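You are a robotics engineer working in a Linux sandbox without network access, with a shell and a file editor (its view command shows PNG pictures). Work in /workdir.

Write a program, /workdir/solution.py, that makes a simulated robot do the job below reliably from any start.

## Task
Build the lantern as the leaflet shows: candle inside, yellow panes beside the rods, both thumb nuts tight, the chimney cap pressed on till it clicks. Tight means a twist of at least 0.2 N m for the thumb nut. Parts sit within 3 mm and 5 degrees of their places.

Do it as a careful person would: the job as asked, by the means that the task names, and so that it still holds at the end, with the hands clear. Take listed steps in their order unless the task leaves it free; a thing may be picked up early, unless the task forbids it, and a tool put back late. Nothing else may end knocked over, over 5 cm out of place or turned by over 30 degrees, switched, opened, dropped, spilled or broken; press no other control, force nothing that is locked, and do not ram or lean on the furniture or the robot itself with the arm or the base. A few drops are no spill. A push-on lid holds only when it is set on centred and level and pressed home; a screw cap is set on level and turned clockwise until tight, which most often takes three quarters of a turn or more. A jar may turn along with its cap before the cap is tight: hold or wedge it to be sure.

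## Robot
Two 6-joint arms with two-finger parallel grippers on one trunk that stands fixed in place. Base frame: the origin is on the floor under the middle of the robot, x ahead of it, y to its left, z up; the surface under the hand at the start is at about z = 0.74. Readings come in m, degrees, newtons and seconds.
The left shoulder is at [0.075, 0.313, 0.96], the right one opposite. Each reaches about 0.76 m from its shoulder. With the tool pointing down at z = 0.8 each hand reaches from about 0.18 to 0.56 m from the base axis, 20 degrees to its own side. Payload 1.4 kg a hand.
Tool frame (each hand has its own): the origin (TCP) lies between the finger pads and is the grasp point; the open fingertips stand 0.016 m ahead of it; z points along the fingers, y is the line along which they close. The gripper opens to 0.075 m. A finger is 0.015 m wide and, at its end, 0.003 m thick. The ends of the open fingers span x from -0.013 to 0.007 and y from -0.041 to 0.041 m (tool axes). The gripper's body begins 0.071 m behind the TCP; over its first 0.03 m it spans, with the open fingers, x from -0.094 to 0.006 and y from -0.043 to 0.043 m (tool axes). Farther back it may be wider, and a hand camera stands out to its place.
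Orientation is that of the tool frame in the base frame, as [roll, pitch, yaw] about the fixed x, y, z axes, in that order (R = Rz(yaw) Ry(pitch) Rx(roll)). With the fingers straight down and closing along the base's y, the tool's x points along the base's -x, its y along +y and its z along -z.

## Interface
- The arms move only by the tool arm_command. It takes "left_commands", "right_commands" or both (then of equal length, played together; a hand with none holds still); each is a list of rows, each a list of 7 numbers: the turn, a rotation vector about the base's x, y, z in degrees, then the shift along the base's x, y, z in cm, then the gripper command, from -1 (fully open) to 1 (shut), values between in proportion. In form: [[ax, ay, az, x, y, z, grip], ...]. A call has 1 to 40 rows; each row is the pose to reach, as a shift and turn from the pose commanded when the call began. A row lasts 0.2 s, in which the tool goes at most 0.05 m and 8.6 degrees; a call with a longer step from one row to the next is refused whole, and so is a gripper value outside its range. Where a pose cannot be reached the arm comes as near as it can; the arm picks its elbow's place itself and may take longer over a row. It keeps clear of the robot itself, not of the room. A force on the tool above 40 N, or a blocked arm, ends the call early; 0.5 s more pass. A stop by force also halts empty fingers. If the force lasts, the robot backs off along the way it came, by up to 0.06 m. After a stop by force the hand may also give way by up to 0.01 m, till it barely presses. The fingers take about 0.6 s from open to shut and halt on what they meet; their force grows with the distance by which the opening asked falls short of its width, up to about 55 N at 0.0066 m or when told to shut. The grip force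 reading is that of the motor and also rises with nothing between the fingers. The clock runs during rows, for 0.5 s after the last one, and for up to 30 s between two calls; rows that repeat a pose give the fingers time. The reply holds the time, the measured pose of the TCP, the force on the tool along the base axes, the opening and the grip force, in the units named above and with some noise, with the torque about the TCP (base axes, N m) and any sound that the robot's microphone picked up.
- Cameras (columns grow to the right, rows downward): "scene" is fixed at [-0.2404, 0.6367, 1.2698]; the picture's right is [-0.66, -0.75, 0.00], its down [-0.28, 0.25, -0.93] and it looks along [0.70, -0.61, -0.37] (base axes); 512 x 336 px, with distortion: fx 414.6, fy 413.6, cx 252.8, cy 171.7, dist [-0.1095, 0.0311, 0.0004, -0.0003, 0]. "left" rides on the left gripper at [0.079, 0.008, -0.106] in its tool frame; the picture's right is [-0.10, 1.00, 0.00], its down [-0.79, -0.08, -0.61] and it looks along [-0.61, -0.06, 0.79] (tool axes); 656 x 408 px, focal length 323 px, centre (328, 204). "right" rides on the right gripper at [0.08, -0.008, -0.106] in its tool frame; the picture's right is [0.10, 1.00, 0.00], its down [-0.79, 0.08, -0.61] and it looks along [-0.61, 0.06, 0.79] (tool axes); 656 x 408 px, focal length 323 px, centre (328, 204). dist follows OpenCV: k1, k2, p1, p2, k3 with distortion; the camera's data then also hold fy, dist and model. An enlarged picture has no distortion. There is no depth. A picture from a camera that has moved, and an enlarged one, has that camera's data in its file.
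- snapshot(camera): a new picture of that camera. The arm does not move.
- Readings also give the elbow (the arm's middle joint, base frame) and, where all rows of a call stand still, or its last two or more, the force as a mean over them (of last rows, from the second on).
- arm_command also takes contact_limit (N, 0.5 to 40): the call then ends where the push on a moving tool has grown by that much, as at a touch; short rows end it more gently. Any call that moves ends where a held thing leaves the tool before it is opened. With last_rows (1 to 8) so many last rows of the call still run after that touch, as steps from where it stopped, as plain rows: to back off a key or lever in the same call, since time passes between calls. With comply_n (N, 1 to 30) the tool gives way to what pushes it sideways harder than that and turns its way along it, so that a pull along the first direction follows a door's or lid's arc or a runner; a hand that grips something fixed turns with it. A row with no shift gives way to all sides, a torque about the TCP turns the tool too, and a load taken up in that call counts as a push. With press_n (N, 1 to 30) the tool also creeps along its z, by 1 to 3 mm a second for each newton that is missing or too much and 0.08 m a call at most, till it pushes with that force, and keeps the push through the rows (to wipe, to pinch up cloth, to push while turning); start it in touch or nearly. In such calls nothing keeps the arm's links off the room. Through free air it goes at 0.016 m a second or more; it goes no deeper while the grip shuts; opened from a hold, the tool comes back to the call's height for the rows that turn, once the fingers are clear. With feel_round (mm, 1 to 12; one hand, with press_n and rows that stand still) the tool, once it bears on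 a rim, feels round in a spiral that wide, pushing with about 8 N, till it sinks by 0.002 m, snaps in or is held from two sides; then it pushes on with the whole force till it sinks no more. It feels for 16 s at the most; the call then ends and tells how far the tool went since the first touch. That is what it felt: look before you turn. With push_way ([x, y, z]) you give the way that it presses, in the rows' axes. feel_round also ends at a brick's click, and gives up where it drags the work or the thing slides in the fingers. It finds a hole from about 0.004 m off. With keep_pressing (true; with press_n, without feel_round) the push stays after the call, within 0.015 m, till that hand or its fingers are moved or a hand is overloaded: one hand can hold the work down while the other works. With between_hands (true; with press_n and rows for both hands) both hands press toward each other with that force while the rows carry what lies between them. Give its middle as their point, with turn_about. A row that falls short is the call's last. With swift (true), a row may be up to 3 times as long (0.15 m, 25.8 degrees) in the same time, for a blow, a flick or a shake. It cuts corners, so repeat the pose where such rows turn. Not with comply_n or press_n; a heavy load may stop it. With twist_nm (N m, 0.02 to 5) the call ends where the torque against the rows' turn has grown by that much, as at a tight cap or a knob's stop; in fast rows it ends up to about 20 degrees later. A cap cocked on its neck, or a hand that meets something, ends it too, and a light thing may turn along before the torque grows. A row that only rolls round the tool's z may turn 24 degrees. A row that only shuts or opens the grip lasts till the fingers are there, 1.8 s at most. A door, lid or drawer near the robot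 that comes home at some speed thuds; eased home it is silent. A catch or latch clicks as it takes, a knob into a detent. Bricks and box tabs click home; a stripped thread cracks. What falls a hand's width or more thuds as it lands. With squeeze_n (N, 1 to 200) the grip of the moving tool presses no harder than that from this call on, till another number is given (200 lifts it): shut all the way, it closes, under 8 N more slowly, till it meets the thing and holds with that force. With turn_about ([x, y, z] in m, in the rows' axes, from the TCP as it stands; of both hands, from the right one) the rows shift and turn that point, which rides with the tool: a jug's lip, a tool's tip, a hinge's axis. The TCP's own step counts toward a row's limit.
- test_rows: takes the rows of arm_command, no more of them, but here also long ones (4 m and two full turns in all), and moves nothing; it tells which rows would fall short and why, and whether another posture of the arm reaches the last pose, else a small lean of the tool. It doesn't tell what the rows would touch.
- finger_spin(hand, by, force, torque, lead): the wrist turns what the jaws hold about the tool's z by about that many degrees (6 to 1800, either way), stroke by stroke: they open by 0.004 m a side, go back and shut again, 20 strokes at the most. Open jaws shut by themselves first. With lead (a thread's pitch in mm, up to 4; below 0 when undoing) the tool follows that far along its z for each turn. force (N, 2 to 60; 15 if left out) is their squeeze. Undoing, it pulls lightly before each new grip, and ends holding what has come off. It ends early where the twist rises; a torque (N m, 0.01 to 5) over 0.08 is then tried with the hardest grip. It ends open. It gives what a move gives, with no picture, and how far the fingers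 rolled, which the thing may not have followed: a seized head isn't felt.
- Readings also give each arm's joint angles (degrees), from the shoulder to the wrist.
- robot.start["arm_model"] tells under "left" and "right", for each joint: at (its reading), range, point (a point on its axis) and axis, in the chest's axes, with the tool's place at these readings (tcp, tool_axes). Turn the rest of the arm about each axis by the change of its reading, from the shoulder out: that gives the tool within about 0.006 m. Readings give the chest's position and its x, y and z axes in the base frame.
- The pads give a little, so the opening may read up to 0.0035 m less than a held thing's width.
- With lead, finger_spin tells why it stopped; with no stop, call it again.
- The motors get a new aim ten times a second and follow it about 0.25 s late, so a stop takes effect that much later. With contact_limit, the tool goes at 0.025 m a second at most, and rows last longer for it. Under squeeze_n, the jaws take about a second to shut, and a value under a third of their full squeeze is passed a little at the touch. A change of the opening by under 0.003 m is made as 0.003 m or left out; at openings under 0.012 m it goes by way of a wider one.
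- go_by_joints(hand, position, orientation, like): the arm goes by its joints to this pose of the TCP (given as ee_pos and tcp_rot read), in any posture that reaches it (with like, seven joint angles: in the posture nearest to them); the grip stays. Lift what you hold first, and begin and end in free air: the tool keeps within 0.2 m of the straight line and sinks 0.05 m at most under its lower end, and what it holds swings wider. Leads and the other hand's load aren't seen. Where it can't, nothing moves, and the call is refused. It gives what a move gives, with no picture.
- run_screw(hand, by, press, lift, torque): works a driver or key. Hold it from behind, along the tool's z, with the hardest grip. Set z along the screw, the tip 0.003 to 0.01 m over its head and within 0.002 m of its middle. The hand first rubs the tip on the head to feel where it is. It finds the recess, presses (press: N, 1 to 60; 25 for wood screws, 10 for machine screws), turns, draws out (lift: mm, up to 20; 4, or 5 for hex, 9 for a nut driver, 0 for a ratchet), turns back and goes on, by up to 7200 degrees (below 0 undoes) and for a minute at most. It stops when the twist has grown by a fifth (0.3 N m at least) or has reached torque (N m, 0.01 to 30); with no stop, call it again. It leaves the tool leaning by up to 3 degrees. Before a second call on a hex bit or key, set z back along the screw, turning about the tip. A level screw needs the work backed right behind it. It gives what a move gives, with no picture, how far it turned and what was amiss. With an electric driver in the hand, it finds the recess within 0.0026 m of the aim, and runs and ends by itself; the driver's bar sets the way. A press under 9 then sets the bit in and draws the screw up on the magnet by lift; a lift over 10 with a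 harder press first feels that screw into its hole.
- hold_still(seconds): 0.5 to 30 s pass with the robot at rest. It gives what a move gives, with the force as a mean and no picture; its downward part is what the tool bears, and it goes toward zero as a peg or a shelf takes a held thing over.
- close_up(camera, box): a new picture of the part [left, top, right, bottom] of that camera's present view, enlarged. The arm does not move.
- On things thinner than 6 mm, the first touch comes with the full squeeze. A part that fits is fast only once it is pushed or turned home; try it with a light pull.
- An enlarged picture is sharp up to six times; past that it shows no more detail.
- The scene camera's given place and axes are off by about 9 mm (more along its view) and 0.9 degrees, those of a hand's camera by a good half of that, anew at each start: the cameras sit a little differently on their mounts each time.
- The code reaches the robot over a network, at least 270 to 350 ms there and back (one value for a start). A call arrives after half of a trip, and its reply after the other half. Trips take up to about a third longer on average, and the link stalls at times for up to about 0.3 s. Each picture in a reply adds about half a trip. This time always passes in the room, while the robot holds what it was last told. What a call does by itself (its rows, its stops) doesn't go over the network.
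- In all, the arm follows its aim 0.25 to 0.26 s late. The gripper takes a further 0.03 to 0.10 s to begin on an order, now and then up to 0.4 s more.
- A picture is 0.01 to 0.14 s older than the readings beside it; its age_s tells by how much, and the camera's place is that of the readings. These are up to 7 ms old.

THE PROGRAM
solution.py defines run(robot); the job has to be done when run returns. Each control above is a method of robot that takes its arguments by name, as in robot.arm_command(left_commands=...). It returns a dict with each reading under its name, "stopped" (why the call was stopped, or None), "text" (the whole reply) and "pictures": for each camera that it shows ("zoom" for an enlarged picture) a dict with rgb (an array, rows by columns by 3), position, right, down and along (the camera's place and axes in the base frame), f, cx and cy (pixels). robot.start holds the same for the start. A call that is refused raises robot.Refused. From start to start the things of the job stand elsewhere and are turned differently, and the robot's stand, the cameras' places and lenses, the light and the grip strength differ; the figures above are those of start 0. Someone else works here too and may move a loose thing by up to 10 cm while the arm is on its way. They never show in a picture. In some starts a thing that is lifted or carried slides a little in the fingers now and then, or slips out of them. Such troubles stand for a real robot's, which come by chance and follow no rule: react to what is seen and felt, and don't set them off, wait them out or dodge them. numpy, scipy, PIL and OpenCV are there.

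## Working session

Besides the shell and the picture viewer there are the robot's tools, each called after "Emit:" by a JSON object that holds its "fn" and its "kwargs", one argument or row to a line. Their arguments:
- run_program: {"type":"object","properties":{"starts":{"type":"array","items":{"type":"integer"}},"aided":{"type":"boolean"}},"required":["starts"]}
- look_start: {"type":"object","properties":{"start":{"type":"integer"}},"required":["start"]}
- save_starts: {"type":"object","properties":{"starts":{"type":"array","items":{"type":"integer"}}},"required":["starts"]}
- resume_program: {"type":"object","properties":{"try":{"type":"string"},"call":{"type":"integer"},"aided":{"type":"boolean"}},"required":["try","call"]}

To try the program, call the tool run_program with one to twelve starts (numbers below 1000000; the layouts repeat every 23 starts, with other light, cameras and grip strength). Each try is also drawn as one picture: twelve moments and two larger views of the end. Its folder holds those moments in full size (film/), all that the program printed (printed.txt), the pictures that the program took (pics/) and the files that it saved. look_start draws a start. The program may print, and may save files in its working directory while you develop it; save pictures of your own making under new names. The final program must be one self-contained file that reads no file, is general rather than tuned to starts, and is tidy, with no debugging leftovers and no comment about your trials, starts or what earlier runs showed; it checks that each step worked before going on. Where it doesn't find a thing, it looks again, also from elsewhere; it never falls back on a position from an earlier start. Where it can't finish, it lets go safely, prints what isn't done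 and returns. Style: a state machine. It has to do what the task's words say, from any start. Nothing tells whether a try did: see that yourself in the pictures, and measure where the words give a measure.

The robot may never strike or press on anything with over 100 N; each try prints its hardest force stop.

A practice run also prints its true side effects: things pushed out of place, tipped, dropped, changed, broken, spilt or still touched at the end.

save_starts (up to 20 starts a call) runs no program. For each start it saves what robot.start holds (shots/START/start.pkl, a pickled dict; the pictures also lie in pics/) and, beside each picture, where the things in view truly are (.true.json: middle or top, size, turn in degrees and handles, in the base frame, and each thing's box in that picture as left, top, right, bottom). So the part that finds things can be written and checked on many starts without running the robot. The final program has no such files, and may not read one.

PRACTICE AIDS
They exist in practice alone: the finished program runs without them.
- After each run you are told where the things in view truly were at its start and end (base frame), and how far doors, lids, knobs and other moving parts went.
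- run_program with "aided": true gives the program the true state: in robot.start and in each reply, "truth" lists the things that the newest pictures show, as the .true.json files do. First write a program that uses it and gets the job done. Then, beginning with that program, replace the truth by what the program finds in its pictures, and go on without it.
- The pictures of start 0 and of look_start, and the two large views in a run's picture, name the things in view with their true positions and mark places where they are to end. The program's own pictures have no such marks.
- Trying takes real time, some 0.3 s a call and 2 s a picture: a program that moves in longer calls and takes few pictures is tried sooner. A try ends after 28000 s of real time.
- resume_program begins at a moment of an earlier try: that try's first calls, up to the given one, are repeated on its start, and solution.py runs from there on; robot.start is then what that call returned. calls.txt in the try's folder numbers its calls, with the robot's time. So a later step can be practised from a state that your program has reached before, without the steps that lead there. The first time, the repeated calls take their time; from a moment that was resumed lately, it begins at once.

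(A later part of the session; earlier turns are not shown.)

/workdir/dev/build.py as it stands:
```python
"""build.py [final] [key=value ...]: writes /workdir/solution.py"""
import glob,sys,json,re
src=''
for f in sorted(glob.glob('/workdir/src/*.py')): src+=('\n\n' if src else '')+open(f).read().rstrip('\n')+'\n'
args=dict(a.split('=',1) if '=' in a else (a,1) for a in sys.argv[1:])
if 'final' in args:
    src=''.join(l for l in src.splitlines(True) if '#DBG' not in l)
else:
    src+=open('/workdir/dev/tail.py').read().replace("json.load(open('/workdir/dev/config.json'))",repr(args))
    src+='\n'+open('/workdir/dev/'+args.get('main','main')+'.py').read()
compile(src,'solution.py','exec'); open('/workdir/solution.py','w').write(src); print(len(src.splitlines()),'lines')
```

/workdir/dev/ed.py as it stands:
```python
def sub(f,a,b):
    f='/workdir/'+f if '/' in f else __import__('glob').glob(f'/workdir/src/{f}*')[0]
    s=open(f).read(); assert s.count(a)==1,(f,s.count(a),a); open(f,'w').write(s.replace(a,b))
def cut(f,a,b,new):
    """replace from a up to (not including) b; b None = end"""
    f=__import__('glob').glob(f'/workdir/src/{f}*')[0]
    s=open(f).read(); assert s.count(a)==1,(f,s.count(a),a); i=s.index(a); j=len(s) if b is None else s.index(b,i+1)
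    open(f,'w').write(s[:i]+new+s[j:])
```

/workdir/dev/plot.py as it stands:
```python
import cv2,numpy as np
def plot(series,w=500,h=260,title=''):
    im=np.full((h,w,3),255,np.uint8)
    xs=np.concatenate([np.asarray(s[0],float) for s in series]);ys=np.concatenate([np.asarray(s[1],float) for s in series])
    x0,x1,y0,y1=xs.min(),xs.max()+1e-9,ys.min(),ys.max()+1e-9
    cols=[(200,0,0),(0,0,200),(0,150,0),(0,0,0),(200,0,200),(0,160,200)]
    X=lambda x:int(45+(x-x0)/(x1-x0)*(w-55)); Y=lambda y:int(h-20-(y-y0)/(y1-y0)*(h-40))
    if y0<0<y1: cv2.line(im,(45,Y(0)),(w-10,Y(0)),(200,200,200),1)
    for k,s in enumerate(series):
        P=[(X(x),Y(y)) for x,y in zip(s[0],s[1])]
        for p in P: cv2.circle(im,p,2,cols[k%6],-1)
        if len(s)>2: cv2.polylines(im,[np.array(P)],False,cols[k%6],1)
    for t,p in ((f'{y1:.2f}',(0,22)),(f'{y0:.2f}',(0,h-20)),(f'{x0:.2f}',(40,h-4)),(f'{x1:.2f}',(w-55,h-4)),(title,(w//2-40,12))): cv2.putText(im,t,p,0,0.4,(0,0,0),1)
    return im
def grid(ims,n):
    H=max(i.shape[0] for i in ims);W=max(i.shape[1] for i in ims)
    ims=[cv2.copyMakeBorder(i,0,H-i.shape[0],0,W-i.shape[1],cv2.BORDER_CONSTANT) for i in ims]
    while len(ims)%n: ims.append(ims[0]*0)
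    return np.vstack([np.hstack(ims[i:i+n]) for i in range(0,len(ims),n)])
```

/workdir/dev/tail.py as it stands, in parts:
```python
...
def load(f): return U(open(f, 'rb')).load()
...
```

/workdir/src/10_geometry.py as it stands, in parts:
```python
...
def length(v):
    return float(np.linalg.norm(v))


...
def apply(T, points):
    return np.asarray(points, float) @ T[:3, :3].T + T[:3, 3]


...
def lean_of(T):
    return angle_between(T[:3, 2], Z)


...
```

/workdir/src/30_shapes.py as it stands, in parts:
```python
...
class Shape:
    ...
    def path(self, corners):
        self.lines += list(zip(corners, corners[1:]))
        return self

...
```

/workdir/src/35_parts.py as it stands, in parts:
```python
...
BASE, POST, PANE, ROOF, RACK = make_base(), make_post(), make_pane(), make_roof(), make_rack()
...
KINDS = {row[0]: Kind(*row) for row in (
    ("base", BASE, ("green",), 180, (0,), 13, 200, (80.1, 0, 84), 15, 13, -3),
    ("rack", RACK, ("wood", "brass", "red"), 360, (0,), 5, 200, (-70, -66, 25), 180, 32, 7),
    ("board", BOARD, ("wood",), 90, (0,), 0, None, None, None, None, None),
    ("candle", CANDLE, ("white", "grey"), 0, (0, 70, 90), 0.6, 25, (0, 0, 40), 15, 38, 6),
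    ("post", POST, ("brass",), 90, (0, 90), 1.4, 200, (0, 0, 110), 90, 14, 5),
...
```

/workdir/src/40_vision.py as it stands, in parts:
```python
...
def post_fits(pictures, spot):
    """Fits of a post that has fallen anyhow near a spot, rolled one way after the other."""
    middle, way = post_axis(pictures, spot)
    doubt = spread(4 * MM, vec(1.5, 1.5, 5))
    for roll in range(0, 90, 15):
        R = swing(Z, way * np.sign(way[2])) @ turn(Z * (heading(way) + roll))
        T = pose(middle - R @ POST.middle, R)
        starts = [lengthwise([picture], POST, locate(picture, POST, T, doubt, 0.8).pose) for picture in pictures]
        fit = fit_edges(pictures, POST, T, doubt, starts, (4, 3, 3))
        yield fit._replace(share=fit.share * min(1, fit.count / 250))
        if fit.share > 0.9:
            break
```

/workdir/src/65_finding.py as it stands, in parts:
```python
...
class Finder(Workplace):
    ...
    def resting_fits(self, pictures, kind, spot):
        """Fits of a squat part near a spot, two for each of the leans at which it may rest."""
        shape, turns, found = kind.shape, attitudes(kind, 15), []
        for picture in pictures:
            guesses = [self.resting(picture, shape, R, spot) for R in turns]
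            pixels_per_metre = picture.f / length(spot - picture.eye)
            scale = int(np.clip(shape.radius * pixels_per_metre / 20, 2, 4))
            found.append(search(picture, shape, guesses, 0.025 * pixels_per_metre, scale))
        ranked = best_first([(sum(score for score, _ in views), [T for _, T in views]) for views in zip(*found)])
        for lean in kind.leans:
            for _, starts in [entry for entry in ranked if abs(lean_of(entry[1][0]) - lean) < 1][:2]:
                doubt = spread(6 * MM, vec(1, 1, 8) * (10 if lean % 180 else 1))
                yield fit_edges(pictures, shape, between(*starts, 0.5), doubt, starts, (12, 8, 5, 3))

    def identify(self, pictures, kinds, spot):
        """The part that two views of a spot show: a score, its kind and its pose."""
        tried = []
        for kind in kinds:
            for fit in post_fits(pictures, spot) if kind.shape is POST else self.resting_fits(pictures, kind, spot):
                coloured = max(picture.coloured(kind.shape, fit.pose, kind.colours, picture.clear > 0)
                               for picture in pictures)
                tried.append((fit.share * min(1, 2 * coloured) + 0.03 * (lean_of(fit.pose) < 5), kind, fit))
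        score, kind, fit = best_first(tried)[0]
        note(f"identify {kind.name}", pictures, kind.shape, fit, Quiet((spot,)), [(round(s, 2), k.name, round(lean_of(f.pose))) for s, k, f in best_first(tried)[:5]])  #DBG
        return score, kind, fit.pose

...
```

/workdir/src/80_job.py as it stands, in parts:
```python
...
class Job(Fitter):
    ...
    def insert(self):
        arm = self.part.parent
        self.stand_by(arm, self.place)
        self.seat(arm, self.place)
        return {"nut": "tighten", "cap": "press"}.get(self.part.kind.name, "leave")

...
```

```bash
cd /workdir && cat src/75_fit*
```

```text
# ---------------------------------------------------------------- fitting parts

TIGHT = 0.32  # N m as read: the twist that is asked for, and the wrist's own friction
SPARE_SPOTS = [(0.3, -0.27), (0.3, -0.34), (0.24, -0.22), (0.3, -0.41), (0.3, 0.27), (0.3, 0.34)]

# Where the parts go on the base (x, y and z in millimetres, and yaw), how high above its place
# a part first meets the lantern, and the tilts of the tool with which it may be put there.
Fitting = namedtuple("Fitting", "places entry tilts hands")
FITTINGS = {
    "candle": Fitting([(0, 0, 24, 0)], 10 * MM, TILTS[:7], "left or right"),
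    "post": Fitting([(50 * i, 50 * j, 6, 0) for i, j in QUARTERS], 18 * MM, TILTS[:11], "left"),
    "red pane": Fitting([(0, 50 * j, 24, 0) for j in SIDES], 106 * MM, range(-30, 31, 5), "left"),
    "yellow pane": Fitting([(50 * i, 0, 24, 90) for i in SIDES], 106 * MM, range(-30, 31, 5), "left"),
    "roof": Fitting([(0, 0, 130.3, 0)], 15.7 * MM, TILTS[:9], "right"),
    "nut": Fitting([(80.1 * i, 0, 134, 0) for i in SIDES], 12 * MM, (0,), "left or right"),
    "cap": Fitting([(0, 0, 184, 0)], 9.5 * MM, TILTS[:3], "left or right")}


def places_of(name):
    return [flat_pose(x * MM, y * MM, z * MM, yaw) for x, y, z, yaw in FITTINGS[name].places]


class Fitter(Handler):
    """Puts parts into their places, while the other hand's camera watches."""

    def spare_places(self, thing):
        """Free places on the table for a part: upright ones, those from which a squat part
        falls upright, then those in which it lies with its top away from the lantern."""
        others, stances = self.obstacles(thing), [(0, 0), (0, 90)]
        if thing.shape in FASTENERS:
            stances[1:1] = [(way, 28) for way in (0, 180, 90, -90)]
        if thing.shape is POST and cdist([thing.pose[:2, 3]], SPARE_SPOTS).min() > 20 * MM:
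            stances.reverse()
        for (way, lean), (x, y) in itertools.product(stances, SPARE_SPOTS):
            R = turn(Z * (way + math.copysign(90, y))) @ turn(Y * lean)
            low = (thing.shape.corners @ R.T)[:, 2].min()
            T = pose((x, y, TABLE - low), R)
            if min(gap_between(thing.shape, T, o.shape, o.pose, 0.04) for o in others) > 0.039:
                yield T

    def set_aside(self, thing):
        """Set a part down where it is out of the way and easy to take."""
        lowers = range(0, 97, 24) if thing.shape is POST else (0,)
        plan = thing.shape is not PANE and self.plan(thing, self.spare_places(thing), self.arms, lowers=lowers)
        if not plan:
            thing.lost = thing.parent is None
            raise Trouble(f"no way to take the {thing.kind.name}")
        self.pick_up(thing, plan)
        self.put_down(plan.arm, plan.end)

    def put_away(self, arm):
        """Set the held part down on a spare place, in whatever grip it is."""
        thing = arm.held
        if thing.shape is PANE:
            return self.put_back(arm)
        for T, spin in itertools.product(self.spare_places(thing), range(0, 360, 30)):
            T = turned(T, turn(Z * spin), apply(T, thing.shape.middle))
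            if self.strain(arm, thing.kind, T @ inverse(thing.local), arm.opening, self.obstacles(thing)) < 9:
                return self.put_down(arm, T)
        raise Trouble(f"no room to put the {thing.kind.name} down")

    def put_back(self, arm):
        """Stand the held part in its slot in the rack again."""
        thing = arm.held
        tool = max((self.rack.pose @ thing.slot @ flat_pose(0, 0, 0, yaw) @ inverse(thing.local)
                    for yaw in (0, 180)), key=arm.room)
        self.travel(arm, rise(tool, LIFT), exact=True)
        arm.move(tool, 4 * MM)
        thing.parent, thing.local = self.rack, thing.slot
        self.let_go(thing.kind, arm)

    def put_down(self, arm, T):
        thing = arm.held
        tool = T @ inverse(thing.local)
        self.travel(arm, rise(tool, 18 * MM), exact=True)
        arm.move(rise(tool, -4 * MM), 4 * MM)
        T = shifted(T, level(origin(thing.pose) - origin(T)))
        thing.put(T if lean_of(T) > 45 else flat_pose(*T[:2, 3], TABLE, yaw_of(T)))
        self.let_go(thing.kind, arm)

    def shove(self, thing, way, arms):
        """Slide a thing along a way, or along its first half; or else clear that way first."""
        in_the_way = self.sweeps(thing, way)
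        if in_the_way:
            if in_the_way[0].kind.name not in FITTINGS:
                raise Trouble(f"the {in_the_way[0].kind.name} is in the way")
            return self.set_aside(in_the_way[0])
        for part in (way, way[:len(way) // 2 + 1]):
            plans = self.plan_slide(thing, part, arms)
            if plans:
                return self.slide(thing, part, plans)
        raise Trouble(f"no way to take hold of the {thing.kind.name}")

    def holding(self, arm, place, height):
        """The tool's pose that has the held part so high over its place."""
        return rise(self.base.pose @ place, height) @ inverse(arm.held.local)

    def offset(self, thing, place):
        """Where a part is from its place."""
        return origin(thing.pose) - origin(self.base.pose @ place)

    def engaged(self, thing, place):
        """Whether a part has gone into its place, if not yet all the way."""
        offset, entry = self.offset(thing, place), FITTINGS[thing.kind.name].entry
        return length(level(offset)) < 4 * MM and offset[2] < entry - 3.5 * MM and lean_of(thing.pose) < 4

    def watching(self, arm, place, T):
        """A pose from which the other hand sees the held part from the side, the tool being at T."""
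        thing, watcher = arm.held, self.other(arm)
        points = apply(T @ thing.local, thing.shape.skin)
        points = points[points[:, 2] < points[:, 2].min() + 30 * MM]
        if thing.shape is ROOF:
            points = np.vstack([points, points - Z * 0.1])
        handy = heading(self.base.centre - ROOTS[watcher.hand])
        azimuth = handy + np.clip(wrap(heading(T[:3, 1]) - handy, 180), -30, 30)
        return self.vantage(watcher, [thing], points, 0.27, 36, azimuth, beside=[T, self.holding(arm, place, 0)])

    def stand_by(self, arm, place):
        """Bring the held part over its place, and the other hand to where it sees it."""
        watcher, thing = self.other(arm), arm.held
        if self.engaged(thing, place):
            return self.travel(watcher, self.watching(arm, place, arm.pose), ask_way=False)
        T = self.holding(arm, place, FITTINGS[thing.kind.name].entry + 14 * MM)
        view = self.watching(arm, place, T)
        self.travel(watcher, view)
        self.travel(arm, T)
        self.travel(watcher, view, ask_way=False)

    def observe(self, arm, thing, place, doubts):
        """Where both cameras show a part that is at or over its place; None if they don't."""
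        viewers, pictures, shape = (self.other(arm), arm), [], thing.shape
        points = np.vstack([apply(thing.pose, shape.corners), apply(self.base.pose, BASE.corners)])
        for viewer in viewers:
            pictures.append(self.look(viewer, points, 2.5))
            self.anchor(viewer, pictures[-1], thing)
        if min(picture.slack for picture in pictures) > 1 * MM:
            self.base.lost = True
            raise Trouble("the base is not where it was")
        for viewer, picture in zip(viewers, pictures):
            picture.blockers = self.blockers(viewer, [thing])
        T, height, fits = thing.pose, self.offset(thing, place)[2], []
        if shape is PANE and self.engaged(thing, place) and height < 15 * MM:
            T, doubts = rise(self.base.pose @ place, height), IN_GROOVES
        for doubt in doubts:
            starts = [locate(picture, shape, T, doubt, 0.8).pose for picture in pictures]
            fits.append(fit_edges(pictures, shape, T, doubt, starts, (6, 4, 3)))
            if fits[-1].share > 0.8:
                break
        fit = max(fits, key=lambda fit: fit.share)
        if shape is POST:
            fit = fit_edges(pictures, shape, lengthwise(pictures, shape, fit.pose), doubts[0], reaches=(3, 3))
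        note(f"observe {thing.kind.name}", pictures, shape, fit, step_between(T, fit.pose), against_truth(self, thing, fit.pose), Quiet((T, doubts)))  #DBG
        if fit.share < 0.62:
            return None
        return wick_up(pictures, fit.pose) if shape is CANDLE and not arm.held else fit.pose

    def measure(self, arm, place):
        """Find how the held part truly lies in the fingers, between which it may have slid."""
        thing = arm.held
        rates = frame_rates(arm.pose, thing.pose)
        sliding = rates @ spread(vec(2, 0, 2) * MM, vec(0, 2, 0)) @ rates.T
        T = self.observe(arm, thing, place, [spread(1.5 * MM, 1) + sliding * much for much in (1, 16)])
        if T is None:
            raise Trouble(f"the {thing.kind.name} is not seen in the fingers")
        thing.put(T, arm)

    def lift_clear(self, arm, place):
        """If the held part touches its place, raise it off."""
        offset = self.offset(arm.held, place)
        short = FITTINGS[arm.held.kind.name].entry + 7.5 * MM - offset[2]
        if short > 5 * MM and length(level(offset)) < 20 * MM:
            arm.move(rise(arm.pose, short), 5 * MM)

    def poise(self, arm, place):
        """Bring the held part to rest exactly over its place; tells if nothing hindered that."""
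        height = FITTINGS[arm.held.kind.name].entry + 4.5 * MM
        self.lift_clear(arm, place)
        for _ in range(3):
            arm.settle(arm.line(self.holding(arm, place, height), 6 * MM), Arm.GENTLY)
            miss = length(level(self.offset(arm.held, place)))
            say("poised", self.offset(arm.held, place) * 1e3 - Z * height * 1e3)  #DBG
            if miss < 0.7 * MM:
                break
        return miss < 3 * MM

    def feel_in(self, arm, place):
        """If the held part rests on the rim of its place, slide it round lightly till it sinks in."""
        thing, entry = arm.held, FITTINGS[arm.held.kind.name].entry
        T, pressed = self.holding(arm, place, entry - 6 * MM), arm.aimed
        for radius in (5 * MM, 6.5 * MM, 8 * MM):
            if self.offset(thing, place)[2] < entry - 2.5 * MM:
                break
            arm.play([arm.joints(shifted(T, toward(way) * radius)) for way in range(0, 360, 30)])
            say("circled", self.offset(thing, place) * 1e3)  #DBG
        if not near(arm.aimed, pressed, 1 * MM, 1):
            arm.move(pressed, 3 * MM)

    def seat(self, arm, place):
        """Lower the held part into its place till it is seen there, or felt to stop right there."""
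        thing, entry = arm.held, FITTINGS[arm.held.kind.name].entry
        before, beyond = math.inf, 5 * MM
        for attempt in range(8):
            self.measure(arm, place)
            height = self.offset(thing, place)[2]
            if not self.engaged(thing, place):
                if self.poise(arm, place):
                    arm.move(self.holding(arm, place, entry - 10 * MM), 2.5 * MM)
                    if thing.shape is NUT or attempt > 2:
                        self.feel_in(arm, place)
            elif thing.shape in FASTENERS or height < 1.5 * MM or before - 0.6 * MM < height < 3 * MM:
                return
            else:
                arm.move(self.holding(arm, place, -beyond), 6 * MM)
                before, beyond = height, beyond + 4 * MM
                say("pushed", self.offset(thing, place) * 1e3, (arm.q - arm.goal).round(2).tolist())  #DBG
                if abs(self.offset(thing, place)[2]) < 1.2 * MM:
                    return
            say("lowered", self.offset(thing, place) * 1e3, (arm.q - arm.goal).round(2).tolist())  #DBG
        raise Trouble(f"the {thing.kind.name} does not go home")

    def hand_over(self, arm):
        """Count the held part as sitting on the lantern, to be looked at anew once it is fast."""
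        thing, arm.held = arm.held, None
        thing.put(thing.pose, self.base)
        thing.fast, thing.lost, self.base.lost = False, True, True

    def stroke(self, arm, place):
        """Joint angles, a degree apart, by which the hand can turn a nut clockwise."""
        nut, G = rise(self.base.pose @ place, 1.5 * MM), grips(KINDS["nut"], (0,))[0][1][0]
        joints = [arm.joints(nut @ flat_pose(0, 0, 0, -yaw) @ G) for yaw in range(720)]
        runs = [list(run) for possible, run in itertools.groupby(joints, lambda q: joint_room(q) > 4) if possible]
        runs = sorted((run for run in runs if len(run) >= 45), key=len, reverse=True)
        if not runs:
            raise Trouble(f"the {arm.hand} arm has no room to turn the nut")
        run = min(runs, key=lambda run: min(abs(q[5] - arm.q[5]) for q in run) // 5)
        return run[max(0, len(run) - 169) // 2:][:169]

    def regrasp(self, arm, stroke, squeeze):
        """Open the fingers, go back to the start of a stroke and shut them on the nut again."""
        here = np.argmin([abs(q[5] - arm.q[5]) for q in stroke])
        arm.goal = arm.q
        arm.set_fingers(wide_for(KINDS["nut"]))
        arm.settle(stroke[:here + 1:21][::-1], Arm.GENTLY, swift=True)
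        arm.shut(squeeze)
        if not arm.grips(KINDS["nut"]):
            raise Trouble("the fingers missed the nut")

    def screw_down(self, arm, nut, place):
        """Run the nut down in quick strokes and make its last turn in short steps, till the
        wrist has felt it tight in two fresh grips."""
        stroke, felt_tight = self.stroke(arm, place), 0
        free_turns = min(self.offset(nut, place)[2], THREAD) / PITCH - 0.6
        for _ in range(int(free_turns * 360 / len(stroke))):
            self.regrasp(arm, stroke, nut.kind.squeeze)
            arm.twist(stroke[::14], swift=True)
            say("stroke", arm.moment[2], arm.opening)  #DBG
        for _ in range(1400 // len(stroke)):
            self.regrasp(arm, stroke, 200)
            step = 3 if felt_tight else 7
            for k in range(step, len(stroke), 3 * step):
                torque = arm.twist(stroke[k:k + 3 * step:step])
                if "nutlog" in CONFIG: self.look(arm)  #DBG
                say("step", k, torque, arm.opening, arm.pose, (arm.q - arm.goal).round(2).tolist(), [(t["centre"], t["yaw"]) for t in truth("nut") + truth("lantern base") if "nutlog" in CONFIG and length(np.subtract(t["centre"], origin(arm.pose))) < 0.13])  #DBG
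                if torque > TIGHT:
                    break
            felt_tight = felt_tight + 1 if torque > TIGHT else 0
            if felt_tight == 2:
                return
        raise Trouble("the nut does not get tight")

    def press_home(self, arm, cap):
        """Set the fingertips on the cap's shoulder and press harder and harder till it snaps on."""
        headings = heading(-arm.pose[:3, 0]) + np.arange(-90, 91, 10)
        T = max((pose(origin(cap.pose) + Z * 38 * MM, tool_axes(yaw)) for yaw in headings), key=arm.room)
        self.let_go(cap.kind, arm)
        arm.busy_with, arm.grip = cap.kind, arm.grip_for(26 * MM)
        arm.settle(arm.line(T, 8 * MM), Arm.GENTLY, squeeze_n=200)
        for force in range(3, 42, 3):
            sunk = T[2, 3] - arm.pose[2, 3]
            if sunk > 20 * MM:
                break
            heard = arm.play([arm.joints(rise(T, -sunk))] * 3, -Z * force)["text"].partition("heard:")[2]
            say("press", force, (origin(arm.pose) - origin(T)) * 1e3, heard, DEV["robot"].last[arm.hand + "_force"], arm.opening * 1e3)  #DBG
            if "snap" in heard or "click" in heard:
                return
        raise Trouble("the cap does not click")

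    def settled(self, thing, T, place):
        """Take a part that is seen at T as fitted, if that is its place; tells if it is."""
        thing.put(T)
        thing.fitted = thing.fast and self.engaged(thing, place) and length(self.offset(thing, place)) < 3.2 * MM
        if thing.fitted:
            x, y, _ = apply(inverse(self.base.pose), origin(T))
            exact = flat_pose(x, y, place[2, 3], yaw_of(T) - yaw_of(self.base.pose))
            thing.parent, thing.local = self.base, exact if thing.shape is ROOF else place
        return thing.fitted

    def release(self, arm, place):
        """Let go of a part that is home, and see that it stays there."""
        thing, home = arm.held, self.base.pose @ place
        thing.put(home)
        self.let_go(thing.kind, arm)
        T = self.observe(arm, thing, place, [spread(1.5 * MM, 1), spread(8 * MM, 5)])
        thing.lost = T is None
        if T is None or not self.settled(thing, T, place):
            raise Trouble(f"the {thing.kind.name} did not stay in its place")

    def open_places(self, name):
        taken = [origin(thing.local) for thing in self.named(name) if thing.fitted]
        return [T for T in places_of(name) if all(length(origin(T) - spot) > 20 * MM for spot in taken)]

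    def loose(self, name):
        return [thing for thing in self.named(name) if not thing.fitted]
```

```bash
cd /workdir && cat src/80_job* && cat dev/tail.py dev/main.py
```

```text
# ---------------------------------------------------------------- the job

WORK_SPOT, RACK_NEAR = (0.285, -0.015, 87), 0.44
PATIENCE = 40  # steps in which no part gets fitted


class Job(Fitter):
    """The state machine: each state does one step and names the next."""

    def __init__(self, robot):
        super().__init__(robot)
        self.part = self.place = self.way = self.rack_home = None
        self.things.append(Thing(KINDS["base"], np.eye(4), self.calibration))
        self.surveyed, self.steps, self.most_fitted, self.strays = False, 0, 0, []

    def work(self, state):
        while state != "done":
            if checkpoint(self, state): break  #DBG
            self.steps += 1
            try:
                state = getattr(self, state)() if self.steps < PATIENCE else self.give_up()
            except (Trouble, self.robot.Refused) as trouble:
                say("TROUBLE", state, trouble)  #DBG
                print(f"{state}: {trouble}")
                state, self.setbacks = "recover", self.setbacks + 1

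    def survey(self):
        """Learn how the arms and cameras truly sit, by looking at the fingers and at the base."""
        for arm in self.arms:
            self.see_fingers(arm)
        self.park(self.left)
        self.find_base()
        for arm in (self.right, self.left):
            seen = [self.view_base(arm, *view) for view in ((0, 50), (-40, 45), (40, 55), (0, 72))]
            self.park(arm)
            if sum(seen) < 3:
                raise Trouble("the base is not seen well")
        self.surveyed, self.base.lost = True, False
        return "find"

    def find(self):
        """Look for all that has not been found yet, or has been lost."""
        if self.base.lost:
            return "review"
        if not self.named("rack"):
            self.stock_rack()
        if self.rack.lost:
            self.rack.put(self.find_fixture(self.left, self.rack.kind, self.frame(self.rack)[1], self.rack))
            self.rack.lost = False
        self.strays += [thing for thing in self.things if thing.lost]
        self.things = [thing for thing in self.things if not thing.lost]
        for thing in self.strays[:]:
            if self.trace(thing):
                self.strays.remove(thing)
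                self.things.append(thing)
        for name in ("roof", "board"):
            if not self.named(name):
                self.things.append(Thing(KINDS[name], self.find_fixture(self.right, KINDS[name], KINDS[name].shape)))
        missing = [name for name, fitting in FITTINGS.items() for _ in fitting.places[len(self.named(name)):]]
        if missing:
            self.find_small(missing)
        self.strays = []
        return "insert" if self.part and self.part.parent in self.arms else "choose"

    def review(self):
        """See anew where the base stands, and the roof, which a nut may drag within its play."""
        free = [arm for arm in self.arms if not arm.held]
        self.calibration.place_base(self.base.pose, 4 * MM, 2.5)
        self.base.lost = not all([self.view_base(arm, 0, 40) for arm in free])
        if self.base.lost:
            self.find_base()
        elif len(free) == 2 and not self.open_places("roof"):
            roof, place = self.named("roof")[0], places_of("roof")[0]
            T = self.observe(self.right, roof, place, [spread(1 * MM, 0.5)])
            if T is not None and length(origin(T) - origin(self.base.pose @ place)) < 2.5 * MM:
                self.settled(roof, T, place)
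        return "find"

    def trace(self, thing):
        """Whether a lost part is seen at its place on the base, or back in the rack."""
        thing.lost = False
        for place in self.open_places(thing.kind.name):
            if length(level(self.offset(thing, place))) < 25 * MM:
                T = self.seen_at(thing.kind, self.base.pose @ place)
                if T is not None:
                    self.settled(thing, T, place)
                    return True
        if thing.slot is not None and self.seen_at(thing.kind, self.rack.pose @ thing.slot) is not None:
            thing.parent, thing.local = self.rack, thing.slot
            return True
        return False

    def stock_rack(self):
        """Find the rack, and tell its panes apart by their colour."""
        posts = [pose(vec(x, -66, 10) * MM) for x in RACK_ROW]
        panes = [flat_pose(x * MM, 40 * MM, 10 * MM, 90) for x in RACK_ROW]
        full = Shape().add(RACK, np.eye(4))
        for slot in posts:
            full.add(POST, slot)
        rack = Thing(KINDS["rack"], self.find_fixture(self.left, KINDS["rack"], full))
        picture = self.look(self.left)
        strip = [(x * MM, 0, z * MM) for x in range(-35, 36, 5) for z in (85, 90, 95)]
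        panes.sort(key=lambda slot: picture.redness(apply(rack.pose @ slot, strip)))
        say("redness", [round(picture.redness(apply(rack.pose @ slot, strip)), 2) for slot in panes], [slot[0, 3] for slot in panes])  #DBG
        self.things.append(rack)
        for name, slot in zip(["post"] * 4 + ["yellow pane"] * 2 + ["red pane"] * 2, posts + panes):
            self.things.append(Thing(KINDS[name], slot, rack))
            self.things[-1].slot = slot

    def recover(self):
        """After trouble, let go of all but a part that is on its way to the lantern."""
        for arm in self.arms:
            thing = arm.held
            gripped = thing and arm.grips(thing.kind)
            if gripped and (thing is not self.part or self.way is None):
                self.put_away(arm)
            elif gripped and not (thing.shape in FASTENERS and self.engaged(thing, self.place)):
                self.lift_clear(arm, self.place)
            elif arm.busy_with:
                if thing:
                    thing.put(thing.pose)
                    thing.lost = True
                self.let_go(arm.busy_with, arm)
        return "find" if self.surveyed else "survey"

    def way_to_work(self):
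        """Poses that take the base back toward the robot, then sideways and round to the work spot."""
        (x, y, _), yaw = origin(self.base.pose), yaw_of(self.base.pose)
        askew = wrap(WORK_SPOT[2] - yaw, 180)
        change = vec(WORK_SPOT[0] - x, WORK_SPOT[1] - y, askew - np.clip(askew, -10, 10))
        count = int(np.abs(change * (1, 1, 2 * MM)).sum() / 0.035) + 2
        return [flat_pose(x + change[0] * (1 - (1 - s) ** 2), y + change[1] * s ** 2, TABLE, yaw + change[2] * s ** 2)
                for s in np.linspace(0, 1, count)]

    def draw_base(self):
        self.way = None
        self.shove(self.base, self.way_to_work(), self.arms)
        return "choose"

    def choose(self):
        """Name the next step of the leaflet."""
        name = next((name for name in FITTINGS if self.open_places(name)), None)
        fitted = sum(thing.fitted for thing in self.things)
        if fitted > self.most_fitted:
            self.most_fitted, self.steps, self.setbacks = fitted, 0, 0
        leeway = 3 if fitted else 1
        if self.loose("roof") and not near(self.base.pose, self.way_to_work()[-1], 12 * MM * leeway, 6 * leeway):
            return "draw_base"
        if name in ("roof", None) and self.rack_home is not None:
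            return "return_rack"
        if name is None:
            return "withdraw"
        fitting = FITTINGS[name]
        arms = [arm for arm in self.arms if arm.hand in fitting.hands]
        self.part, self.place = min(itertools.product(self.loose(name), self.open_places(name)), key=lambda pair: (
            not self.engaged(*pair), lean_of(pair[0].pose) > 10, pair[0].centre[0],
            -length(apply(self.base.pose, origin(pair[1])) - ROOTS[arms[-1].hand])))
        self.way = self.plan(self.part, [self.base.pose @ self.place], arms, fitting.tilts, fitting.entry + LIFT / 2)
        if self.part.parent is self.rack:
            too_far = self.rack.pose[0, 3] - RACK_NEAR
            if too_far > 15 * MM and len(self.loose("post")) < 2 or too_far > -15 * MM and self.way is None:
                return "draw_rack"
        return "fetch" if self.way else "regrip"

    def draw_rack(self):
        x, y, _ = origin(self.rack.pose)
        if self.rack_home is None:
            self.rack_home = self.rack.pose
        yaw = np.clip(yaw_of(self.rack.pose), -20, 15)
        self.move_rack(flat_pose(min(RACK_NEAR, x - 20 * MM), max(y, 0.22), TABLE, yaw))
        return "choose"

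    def return_rack(self):
        self.move_rack(self.rack_home)
        if near(self.rack.pose, self.rack_home, 15 * MM, 12):
            self.rack_home = None
        return "choose"

    def move_rack(self, T):
        self.way = None
        count = int(length(origin(T) - origin(self.rack.pose)) / 0.03) + 2
        self.shove(self.rack, [between(self.rack.pose, T, s) for s in np.linspace(0, 1, count)], [self.left])

    def regrip(self):
        self.set_aside(self.part)
        return "choose"

    def fetch(self):
        self.place = inverse(self.base.pose) @ self.way.end
        self.pick_up(self.part, self.way, 0 if self.engaged(self.part, self.place) else LIFT)
        return "insert"

    def insert(self):
        arm = self.part.parent
        self.stand_by(arm, self.place)
        self.seat(arm, self.place)
        return {"nut": "tighten", "cap": "press"}.get(self.part.kind.name, "leave")

    def tighten(self):
        arm = self.part.parent
        self.park(self.other(arm))
        self.hand_over(arm)
        self.screw_down(arm, self.part, self.place)
        self.part.fast = True
        self.let_go(self.part.kind, arm)
        return "find"

    def press(self):
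        arm = self.part.parent
        self.park(self.other(arm))
        self.hand_over(arm)
        self.press_home(arm, self.part)
        self.part.fast = True
        self.let_go(self.part.kind, arm)
        return "find"

    def leave(self):
        self.release(self.part.parent, self.place)
        return "choose"

    def withdraw(self):
        for arm in self.arms:
            self.park(arm)
        return "done"

    def give_up(self):
        """Put down what the hands hold, draw them back and tell what is not done."""
        self.way = None
        for step in (self.recover, self.withdraw):
            try:
                step()
            except (Trouble, self.robot.Refused) as trouble:
                print(f"give_up: {trouble}")
        print("Not done:", ", ".join(name for name in FITTINGS for _ in self.open_places(name)))
        return "done"


def run(robot):
    Job(robot).work("survey")


# ---------------------------------------------------------------- development only
import pickle, os, json, time, sys, io
np.set_printoptions(precision=4, suppress=True, linewidth=200)
CONFIG = json.load(open('/workdir/dev/config.json'))
DEV = {'t0': time.time()}

class Wrap:
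    def __init__(s, r):
        s.r, s.start, s.calls, s.Refused, s.truth, s.last = r, r.start, 0, r.Refused, r.start.get('truth'), r.start
        s.t = r.start.get('t', 0)
    def __getattr__(s, name):
        if name.startswith('__'): raise AttributeError(name)
        def call(**kw):
            s.calls += 1
            rep = getattr(s.r, name)(**kw)
            if 't' in rep: s.t = rep['t']; s.last = rep
            if rep.get('truth'): s.truth = rep['truth']
            with open('replies.txt', 'a') as f:
                f.write(f"#{s.calls} {name} " + str({k: (len(v) if k.endswith('commands') else v) for k, v in kw.items()}) + ' ' + ' | '.join(
                    l for l in rep['text'].split('\n') if not any(w in l for w in ('elbow', 'chest', 'allow a turn'))) [:900] + '\n')
            return rep
        return call

class Quiet(tuple):
    def __str__(s): return ""

def fmt(v):
    if isinstance(v, np.ndarray) and v.shape == (4, 4): return f"[{(origin(v)*1e3).round(1)} yaw {yaw_of(v):.1f} lean {lean_of(v):.1f}]"
    if isinstance(v, np.ndarray) and v.shape == (6,): return str((v * [1e3, 1e3, 1e3, 1, 1, 1]).round(2))
    if isinstance(v, float): return f"{v:.4g}"
    return str(v)

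def say(*a):
    r = DEV['robot']
    with open('trace.txt', 'a') as f: f.write(f"{r.calls} t{r.t:.0f}" + (f"/{time.time() - DEV['t0']:.0f}/{time.process_time():.0f} " if a[0] == '=====' else ' ') + ' '.join(fmt(v) for v in a) + '\n')

class P(pickle.Pickler):
    def persistent_id(s, o):
        if isinstance(o, Wrap): return 'robot'
        if isinstance(o, Kind): return 'kind:' + o.name
        if isinstance(o, (Shape, type)) or (callable(o) and getattr(o, '__module__', None) == __name__ and not hasattr(o, '__self__')):
            for k, v in globals().items():
                if v is o: return 'g:' + k
        return None
class U(pickle.Unpickler):
    def persistent_load(s, k):
        return DEV.get('robot') if k == 'robot' else KINDS[k[5:]] if k.startswith('kind:') else globals()[k[2:]]
def dump(o, f):
    with open(f, 'wb') as h: P(h).dump(o)
def load(f): return U(open(f, 'rb')).load()
Picture.__getstate__ = lambda s: dict(data=dict(rgb=cv2.imencode('.png', s.rgb)[1], f=s.f, cx=s.centre[0] + .5, cy=s.centre[1] + .5), place=s.place, slack=s.slack,
                                      blockers=s.blockers, clear=cv2.imencode('.png', s.clear)[1], tag=getattr(s, 'tag', None))
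def _set(s, d):
    d['data']['rgb'] = cv2.imdecode(d['data']['rgb'], 1); s.__init__(d['data'], d['place'], d['slack'])
    s.blockers, s.clear, s.tag = d['blockers'], cv2.imdecode(d['clear'], 0), d['tag']
Picture.__setstate__ = _set
Shape.__getstate__ = lambda s: {k: getattr(s, k) for k in ('lines', 'circles', 'cones', 'solids', 'smooth')}
Shape.smooth = False

def note(label, pictures, shape, fit, *more):
    if 'robot' not in DEV: return
    n = DEV['robot'].calls
    say(label, *((f"share {fit.share:.2f} n {fit.count}", fit.pose) if fit else ('none',)), *more)
    os.makedirs('dbg', exist_ok=True)
    dump((label, pictures, shape, fit, more, DEV['robot'].truth), f"dbg/{n:03d}_{label.replace(' ', '_')}.pkl")

def checkpoint(job, name):
    os.makedirs('ck', exist_ok=True)
    dump(job, f"ck/{DEV['robot'].calls}.pkl"); say('=====', name)

def truth(name): return [t for t in DEV['robot'].truth or [] if name in t['name']]
def against_truth(w, thing, T):
    """the fitted pose's centre relative to the base, less the true one (base axes, mm)"""
    b = truth('lantern base'); nm = {'post': 'grooved post', 'red pane': 'red glass', 'yellow pane': 'yellow glass', 'candle': 'candle', 'roof': 'lantern roof', 'nut': 'thumb nut', 'cap': 'chimney cap'}[thing.kind.name]
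    ts = truth(nm)
    if not b or not ts: return ''
    rel = apply(T, thing.shape.middle) - w.base.centre
    t = min(ts, key=lambda t: length(np.subtract(t['centre'], b[0]['centre']) - rel))
    return f"vs truth {((rel - np.subtract(t['centre'], b[0]['centre'])) * 1e3).round(1)} tilt {t.get('tilt')}"

def checkpoint(job, state):
    os.makedirs('ck', exist_ok=True); job.state = state
    dump(job, f"ck/{DEV['robot'].calls}.pkl"); say('=====', state, job.part.kind.name if job.part and state in ('fetch', 'regrip') else '')
    if 'lookouts' in CONFIG and state == 'choose':
        say('things', *(f"{t.kind.name} {fmt(t.pose)}" for t in job.things if t.parent is None))
        for k, (arm, picture) in enumerate(job.lookouts(job.right)): dump((picture, DEV['robot'].truth), f'dbg/lookout{k}.pkl')
        return True
    return CONFIG.get('until') in (state, f'{state}:{job.part and job.part.kind.name}') or job.setbacks > int(CONFIG.get('setbacks', 99)) or os.path.exists('/workdir/STOP')

def run(robot):
    robot = DEV['robot'] = Wrap(robot)
    for k in CONFIG.get('skip', '').split(','): FITTINGS.pop(k.replace('_', ' '), None)
    try:
        if 'ck' in CONFIG:
            job = load('/workdir/runs/' + CONFIG['ck'] + '.pkl'); robot.calls = int(CONFIG['ck'].split('/')[-1])
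            if 'do' in CONFIG: exec(open(f"/workdir/dev/{CONFIG['do']}.py").read(), globals(), globals().update(job=job, robot=robot) or globals())
            state = CONFIG.get('state', job.state)
        else:
            job, state = Job(robot), 'survey'
        job.work(state)
        if 'after' in CONFIG: exec(open(f"/workdir/dev/{CONFIG['after']}.py").read(), globals().update(job=job, robot=robot) or globals())
        say('END')
    except Exception:
        import traceback; say(traceback.format_exc())
    print(' ' * 2500)

if 'drop' in CONFIG:
    DROPS = [int(v) for v in CONFIG['drop'].split(',')]
    _stand_by = Job.stand_by
    def stand_by(self, arm, place):
        n = sum(t.fitted for t in self.things)
        if n not in DROPS: return _stand_by(self, arm, place)
        DROPS.remove(n); r = DEV['robot']; thing = arm.held
        rng = np.random.default_rng(int(abs(r.start['left_ee_pos'][0]) * 1e4) + n + int(CONFIG.get('seed', 0)))
        T = self.holding(arm, place, FITTINGS[thing.kind.name].entry + 14 * MM)
        self.travel(self.other(arm), self.watching(arm, place, T))
        path = self.route(arm, T)
        if path is None: self.park(self.other(arm)); path = self.route(arm, T)
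        k = int(rng.integers(0, 6)); real = r.r
        class Opener:
            def arm_command(s, **kw):
                rows = kw[arm.hand + '_commands'][:k + 2]
                for row in rows[k:]: row[6] = arm.grip_for((thing.kind.width + 16) * MM)
                return real.arm_command(**{arm.hand + '_commands': rows})
        r.r = Opener()
        with suppress(Trouble): arm.play(path)
        r.r = real; arm.take_stock(); arm.grip = arm.grip_for((thing.kind.width + 16) * MM)
        r.hold_still(seconds=1)
        for cam in ('scene', 'right', 'left'):
            r.snapshot(camera=cam)
            say('dropped', k, cam, arm.pose, [(t['centre'], t.get('yaw'), t.get('tilt')) for t in truth(thing.kind.name.split()[-1]) if t.get('tilt', 0) > 2 or t['centre'][2] > 0.817 and 'stand' not in t['name']])
        if 'pretend' in CONFIG:
            arm.held = arm.busy_with = None; arm.move(rise(arm.pose, 0.03))
            spot = origin(thing.pose); spot[2] = 0.77; spot[:2] = (spot[:2] + (self.rack.pose @ thing.slot)[:2, 3]) / 2
            self.things.remove(thing)
            dump((self.two_views(arm, spot, 0.12, []), r.truth, thing.kind), f'dbg/drop{n}.pkl')
            say('landed', k, [(t['name'][:3], t['centre'], t.get('yaw'), t.get('tilt'), t.get('foot_top_z')) for t in truth('glass') if t.get('tilt', 0) > 3 or abs(t['centre'][2] - 0.802) > 0.002], self.rack.pose)
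            self.things.append(thing); thing.parent, thing.local, thing.fitted = self.base, place, True
            self.part = None
            if not DROPS: self.setbacks = 1000
        raise Trouble('dropped on purpose')
    Job.stand_by = stand_by
```

```bash
cd /workdir && ls -t dev | head -12 && cat dev/$(ls -t dev | grep -v pycache | head -1) && cat dev/base.py && ls runs/040_*/dbg | grep identify_post | head -40; nproc
```

```text
x_.py
main.py
selfc.py
exp1.py
p3.py
p1.py
p2.py
tail.py
c5.py
c4.py
c3.py
c2.py
from base import *
for f in sorted(glob.glob('/workdir/runs/040_*/dbg/*identify_post.pkl')+glob.glob('/workdir/runs/039_*/dbg/*identify_post.pkl')):
    label,ps,shape,fit0,more,tr=load(f); spot=more[0][0]
    t=time.time(); fits=list(post_fits(ps,spot)); fit=max(fits,key=lambda f:f.share); c=apply(fit.pose,POST.middle)
    tt=min((t_ for t_ in tr if 'post' in t_['name']),key=lambda t_:length(t_['centre']-c),default=None)
    print(f.split('start')[1][:3],f[-21:-18],f'{fit.share:.2f}',len(fits),tt and ((c-tt['centre'])*1e3).round(),round(lean_of(fit.pose)),tt and tt['tilt'],end=' | ')
import glob,pickle,json,sys,os,time
for _f in sorted(glob.glob('/workdir/src/*.py')): exec(compile(open(_f).read(),_f,'exec'))
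sys.path.insert(0,'/workdir/dev')
from plot import plot,grid
np.set_printoptions(precision=4,suppress=True,linewidth=200)
def campose(p): return pose(p['position'],Rotation.from_matrix(np.c_[p['right'],p['down'],p['along']]).as_matrix())
def loadpic(run,k):
    f=glob.glob(f'/workdir/runs/{run}/pics/{k:03d}_*.png')[0]
    d=json.load(open(f[:-4]+'.json')); d['rgb']=cv2.imread(f)[:,:,::-1].copy(); return d
def pic(run,k,slack=.002):
    d=loadpic(run,k); return Picture(d,campose(d),slack)
def draw(pic,items,sc=1,flip=True,txt='',sp=5):
    im=cv2.resize(pic.rgb[:,:,::-1],None,fx=sc,fy=sc,interpolation=cv2.INTER_CUBIC if sc>=1 else cv2.INTER_AREA)
    cols=[(0,0,255),(255,0,255),(255,128,0),(255,255,255),(0,255,255)]
    for i,it in enumerate(items):
        shape,T=it[:2]; P,W=facing_edges(pic,shape,T,sp/min(sc,1))
        U=pic.pixels(apply(T,P))
        for u in U[pic.shows(U)]: 
            v=(u+0.5)*sc-0.5
            cv2.circle(im,(int(round(v[0]*16)),int(round(v[1]*16))),10,cols[i%5],-1,cv2.LINE_AA,4)
    if flip: im=im[::-1,::-1].copy()
    cv2.putText(im,txt,(3,14),0,0.5,(0,255,255),1)
    return im
def show(ims,n,f='a'): cv2.imwrite(f'/workdir/tmp/{f}.png',grid(ims,n))
def bundle(make,params,views,fixed=(),reaches=(10,6,4,3,2),prior=None,psd=1.0):
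    """views: list of [[(picture,key,offset)],T,blockers]; make(key,**params) (mm); fits parameters and poses"""
    names=[k for k in params if k not in fixed]; p0=dict(params)
    for reach in reaches:
        cache={}
        def shp(key,k=None,e=0):
            if (key,k,e) not in cache: cache[key,k,e]=make(key,**({**params,k:params[k]+e} if k else params))
            return cache[key,k,e]
        data=[]
        for vi,(pics,T,others) in enumerate(views):
            for pic,key in pics:
                sh=shp(key); eye=apply(inverse(T),pic.eye); sp=6*length(sh.middle-eye)/pic.f
                P,W=sh.samples(eye,sp); px,n=edge_pixels(pic,T,P,W)
                keep=pic.shows(px)&~sh.hides(eye,2*P-eye if sh.smooth else P,-0.12e-3)&(np.abs((W*unit(P-eye)).sum(1))<.985)
                for o in others:
                    bk=inverse(o.pose); keep&=~o.shape.hides(apply(bk,pic.eye),apply(bk@T,P),o.margin)
                if not keep.any(): continue
                px,n=px[keep],n[keep]; off,_=pic.edges_near(px,n,reach)
                off=np.take_along_axis(off,np.abs(off).argmin(1)[:,None],1)[:,0]
                m=EdgeMatch.__new__(EdgeMatch); m.picture,m.points,m.normals=pic,P[keep],n
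                Jp=m.rates(T); Js=[]
                for k in names:
                    for e in (1e-4,-1e-4):
                        P2,_=shp(key,k,e).samples(eye,sp)
                        if len(P2)==len(P): break
                    Js.append(((pic.pixels(apply(T,P2[keep]))-px)*n).sum(1)/e if len(P2)==len(P) else 0*off)
                ok=np.abs(off)<1e3; data.append((vi,np.c_[Jp,np.array(Js).T][ok],off[ok]))
        nv=6*len(views); x=np.zeros(nv+len(names))
        for it in range(8):
            H=np.diag(np.r_[np.tile(1/np.square(prior[1]) if prior else [1e4]*3+[0.1]*3,len(views)),[1/psd**2]*len(names)]); b=np.zeros(len(x))
            if prior: b[:nv]=np.diag(H)[:nv]*np.concatenate([step_between(v[1],t) for v,t in zip(views,prior[0])])
            R=[]
            for vi,J,r in data:
                ix=np.r_[6*vi:6*vi+6,nv:len(x)]; e=r-J@x[ix]; R.append(e)
                w=1/(1+(e/max(0.6,reach*0.25))**2)**2; H[np.ix_(ix,ix)]+=J.T@(J*w[:,None]); b[ix]+=J.T@(w*r)
            x=np.linalg.solve(H,b)
        for vi,v in enumerate(views): v[1]=nudged(v[1],x[6*vi:6*vi+6])
        for k,d in zip(names,x[nv:]): params[k]+=d
    sd=np.sqrt(np.diag(np.linalg.inv(H)))[nv:]
    print('median resid %.2f'%np.median(np.abs(np.concatenate(R))),' '.join(f'{k}={params[k]:.2f}({s:.2f})' for k,s in zip(names,sd)))
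    return params
exec(compile(open('/workdir/dev/tail.py').read().replace("json.load(open('/workdir/dev/config.json'))","{}"),'tail','exec'))
def rundir(r):
    g=sorted(glob.glob(f'/workdir/runs/{r}*')); return g[-1]
117_identify_post.pkl
123_identify_post.pkl
177_identify_post.pkl
183_identify_post.pkl
197_identify_post.pkl
203_identify_post.pkl
207_identify_post.pkl
211_identify_post.pkl
124_identify_post.pkl
170_identify_post.pkl
194_identify_post.pkl
218_identify_post.pkl
125_identify_post.pkl
188_identify_post.pkl
192_identify_post.pkl
198_identify_post.pkl
202_identify_post.pkl
208_identify_post.pkl
212_identify_post.pkl
228_identify_post.pkl
232_identify_post.pkl
238_identify_post.pkl
242_identify_post.pkl
264_identify_post.pkl
268_identify_post.pkl
274_identify_post.pkl
278_identify_post.pkl
119_identify_post.pkl
123_identify_post.pkl
129_identify_post.pkl
135_identify_post.pkl
143_identify_post.pkl
151_identify_post.pkl
163_identify_post.pkl
167_identify_post.pkl
173_identify_post.pkl
179_identify_post.pkl
183_identify_post.pkl
191_identify_post.pkl
207_identify_post.pkl
2
```

```bash
cd /workdir && python3 - <<'E'
import sys; sys.path.insert(0,'/workdir/dev')
from ed import *
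sub('65','''            for fit in post_fits(pictures, spot) if kind.shape is POST else self.resting_fits(pictures, kind, spot):
                coloured = max(picture.coloured(kind.shape, fit.pose, kind.colours, picture.clear > 0)
                               for picture in pictures)
                tried.append((fit.share * min(1, 2 * coloured) + 0.03 * (lean_of(fit.pose) < 5), kind, fit))
''','''            fallen = post_fits(pictures, spot) if kind.shape is POST else ()
            for fit in (*self.resting_fits(pictures, kind, spot), *fallen):
                coloured = max(picture.coloured(kind.shape, fit.pose, kind.colours, picture.clear > 0)
                               for picture in pictures)
                shown = min(1, fit.count / 250) if kind.shape is POST else 1
                tried.append((fit.share * shown * min(1, 2 * coloured) + 0.03 * (lean_of(fit.pose) < 5), kind, fit))
''')
sub('65','"""Fits of a squat part near a spot,','"""Fits of a part near a spot,')
sub('40','''        yield fit._replace(share=fit.share * min(1, fit.count / 250))
        if fit.share > 0.9:''','''        yield fit
        if fit.share > 0.9 and fit.count > 250:''')
E
cat > dev/x_.py <<'E'
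from base import *
for f in sorted(glob.glob('/workdir/runs/040_*/dbg/*identify_post.pkl')+glob.glob('/workdir/runs/039_*/dbg/*identify_post.pkl')):
    label,ps,shape,fit0,more,tr=load(f); spot=more[0][0]
    run=f.split('/dbg')[0]; n=int(f[-21:-18])
    ck=max((int(os.path.basename(c)[:-4]) for c in glob.glob(run+'/ck/*.pkl') if int(os.path.basename(c)[:-4])<=n))
    job=load(f'{run}/ck/{ck}.pkl')
    t=time.time(); s,k,T=job.identify(ps,[KINDS['post']],spot); c=apply(T,POST.middle)
    tt=min((t_ for t_ in tr if 'post' in t_['name']),key=lambda t_:length(t_['centre']-c),default=None)
    print(f.split('start')[1][:3],n,f'{s:.2f}',tt and ((c-tt['centre'])*1e3).round(),round(lean_of(T)),tt and tt['tilt'],f'{time.time()-t:.0f}s',flush=True)
E
cd dev && timeout 570 python3 x_.py
```

```text
198 207 0.99 [6. 5. 1.] 90 90 4s
202 117 0.97 [2. 5. 0.] 90 90 2s
202 123 0.97 [2. 6. 0.] 90 90 2s
202 177 0.94 [2. 5. 1.] 90 90 3s
202 183 0.88 [ 3.  5. -0.] 90 90 10s
202 197 0.81 [ 3.  6. -1.] 90 90 11s
202 203 0.90 [2. 5. 0.] 90 90 8s
202 207 0.98 [2. 5. 0.] 90 90 2s
202 211 0.88 [ 3.  6. -1.] 90 90 9s
203 124 0.99 [-4. -3.  0.] 1 0 13s
203 170 0.60 [ 408. -274.  -13.] 90 0 10s
203 194 0.19 [ 154. -246.  -56.] 88 0 12s
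203 218 0.16 [ 264. -223.  -73.] 83 0 13s
204 125 1.00 [11. -2.  1.] 0 0 2s
204 188 0.58 [ -9. -17. -35.] 64 0 12s
204 192 0.43 [-13. -16.  -7.] 0 0 11s
204 198 0.99 [11. -3.  1.] 90 90 3s
204 202 0.98 [12. -3.  0.] 90 90 2s
204 208 0.99 [12. -2.  1.] 90 90 2s
204 212 0.96 [13. -5. -0.] 90 90 2s
204 228 0.99 [12. -3.  0.] 90 90 2s
204 232 0.99 [12. -1.  0.] 90 90 3s
204 238 1.00 [12. -2.  1.] 90 90 2s
204 242 0.91 [14. -4.  0.] 90 90 2s
204 264 0.98 [12. -3.  0.] 91 90 2s
204 268 0.95 [12. -2.  0.] 90 90 2s
204 274 0.98 [12. -2.  1.] 90 90 2s
204 278 0.91 [13. -4. -1.] 90 90 2s
206 119 0.97 [2. 5. 1.] 90 90 2s
206 123 0.91 [1. 5. 1.] 90 90 2s
206 129 0.92 [2. 7. 2.] 90 90 2s
206 135 0.96 [2. 5. 0.] 90 90 2s
206 143 0.90 [2. 7. 2.] 90 90 10s
206 151 0.89 [1. 5. 1.] 90 90 9s
206 163 0.94 [2. 5. 1.] 90 90 2s
206 167 0.92 [2. 6. 1.] 90 90 2s
206 173 0.91 [1. 7. 1.] 90 90 2s
206 179 0.92 [-2.  6.  2.] 89 90 2s
206 183 0.91 [ 5.  6. -1.] 90 90 2s
206 191 0.86 [3. 6. 0.] 90 90 10s
206 207 0.93 [ 2.  4. -0.] 90 90 6s
206 211 0.99 [2. 5. 1.] 90 90 2s
206 217 0.31 [-12.   9.  -8.] 97 90 14s
206 223 0.89 [2. 4. 0.] 90 90 9s
206 227 0.95 [2. 5. 0.] 90 90 2s
206 235 0.89 [2. 7. 1.] 90 90 7s
206 243 0.90 [2. 5. 1.] 90 90 11s
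```

```bash
cd /workdir && rm -f STOP && python3 dev/build.py setbacks=5 drop=1,3 'until=fetch:red pane'
```

```text
2557 lines
```

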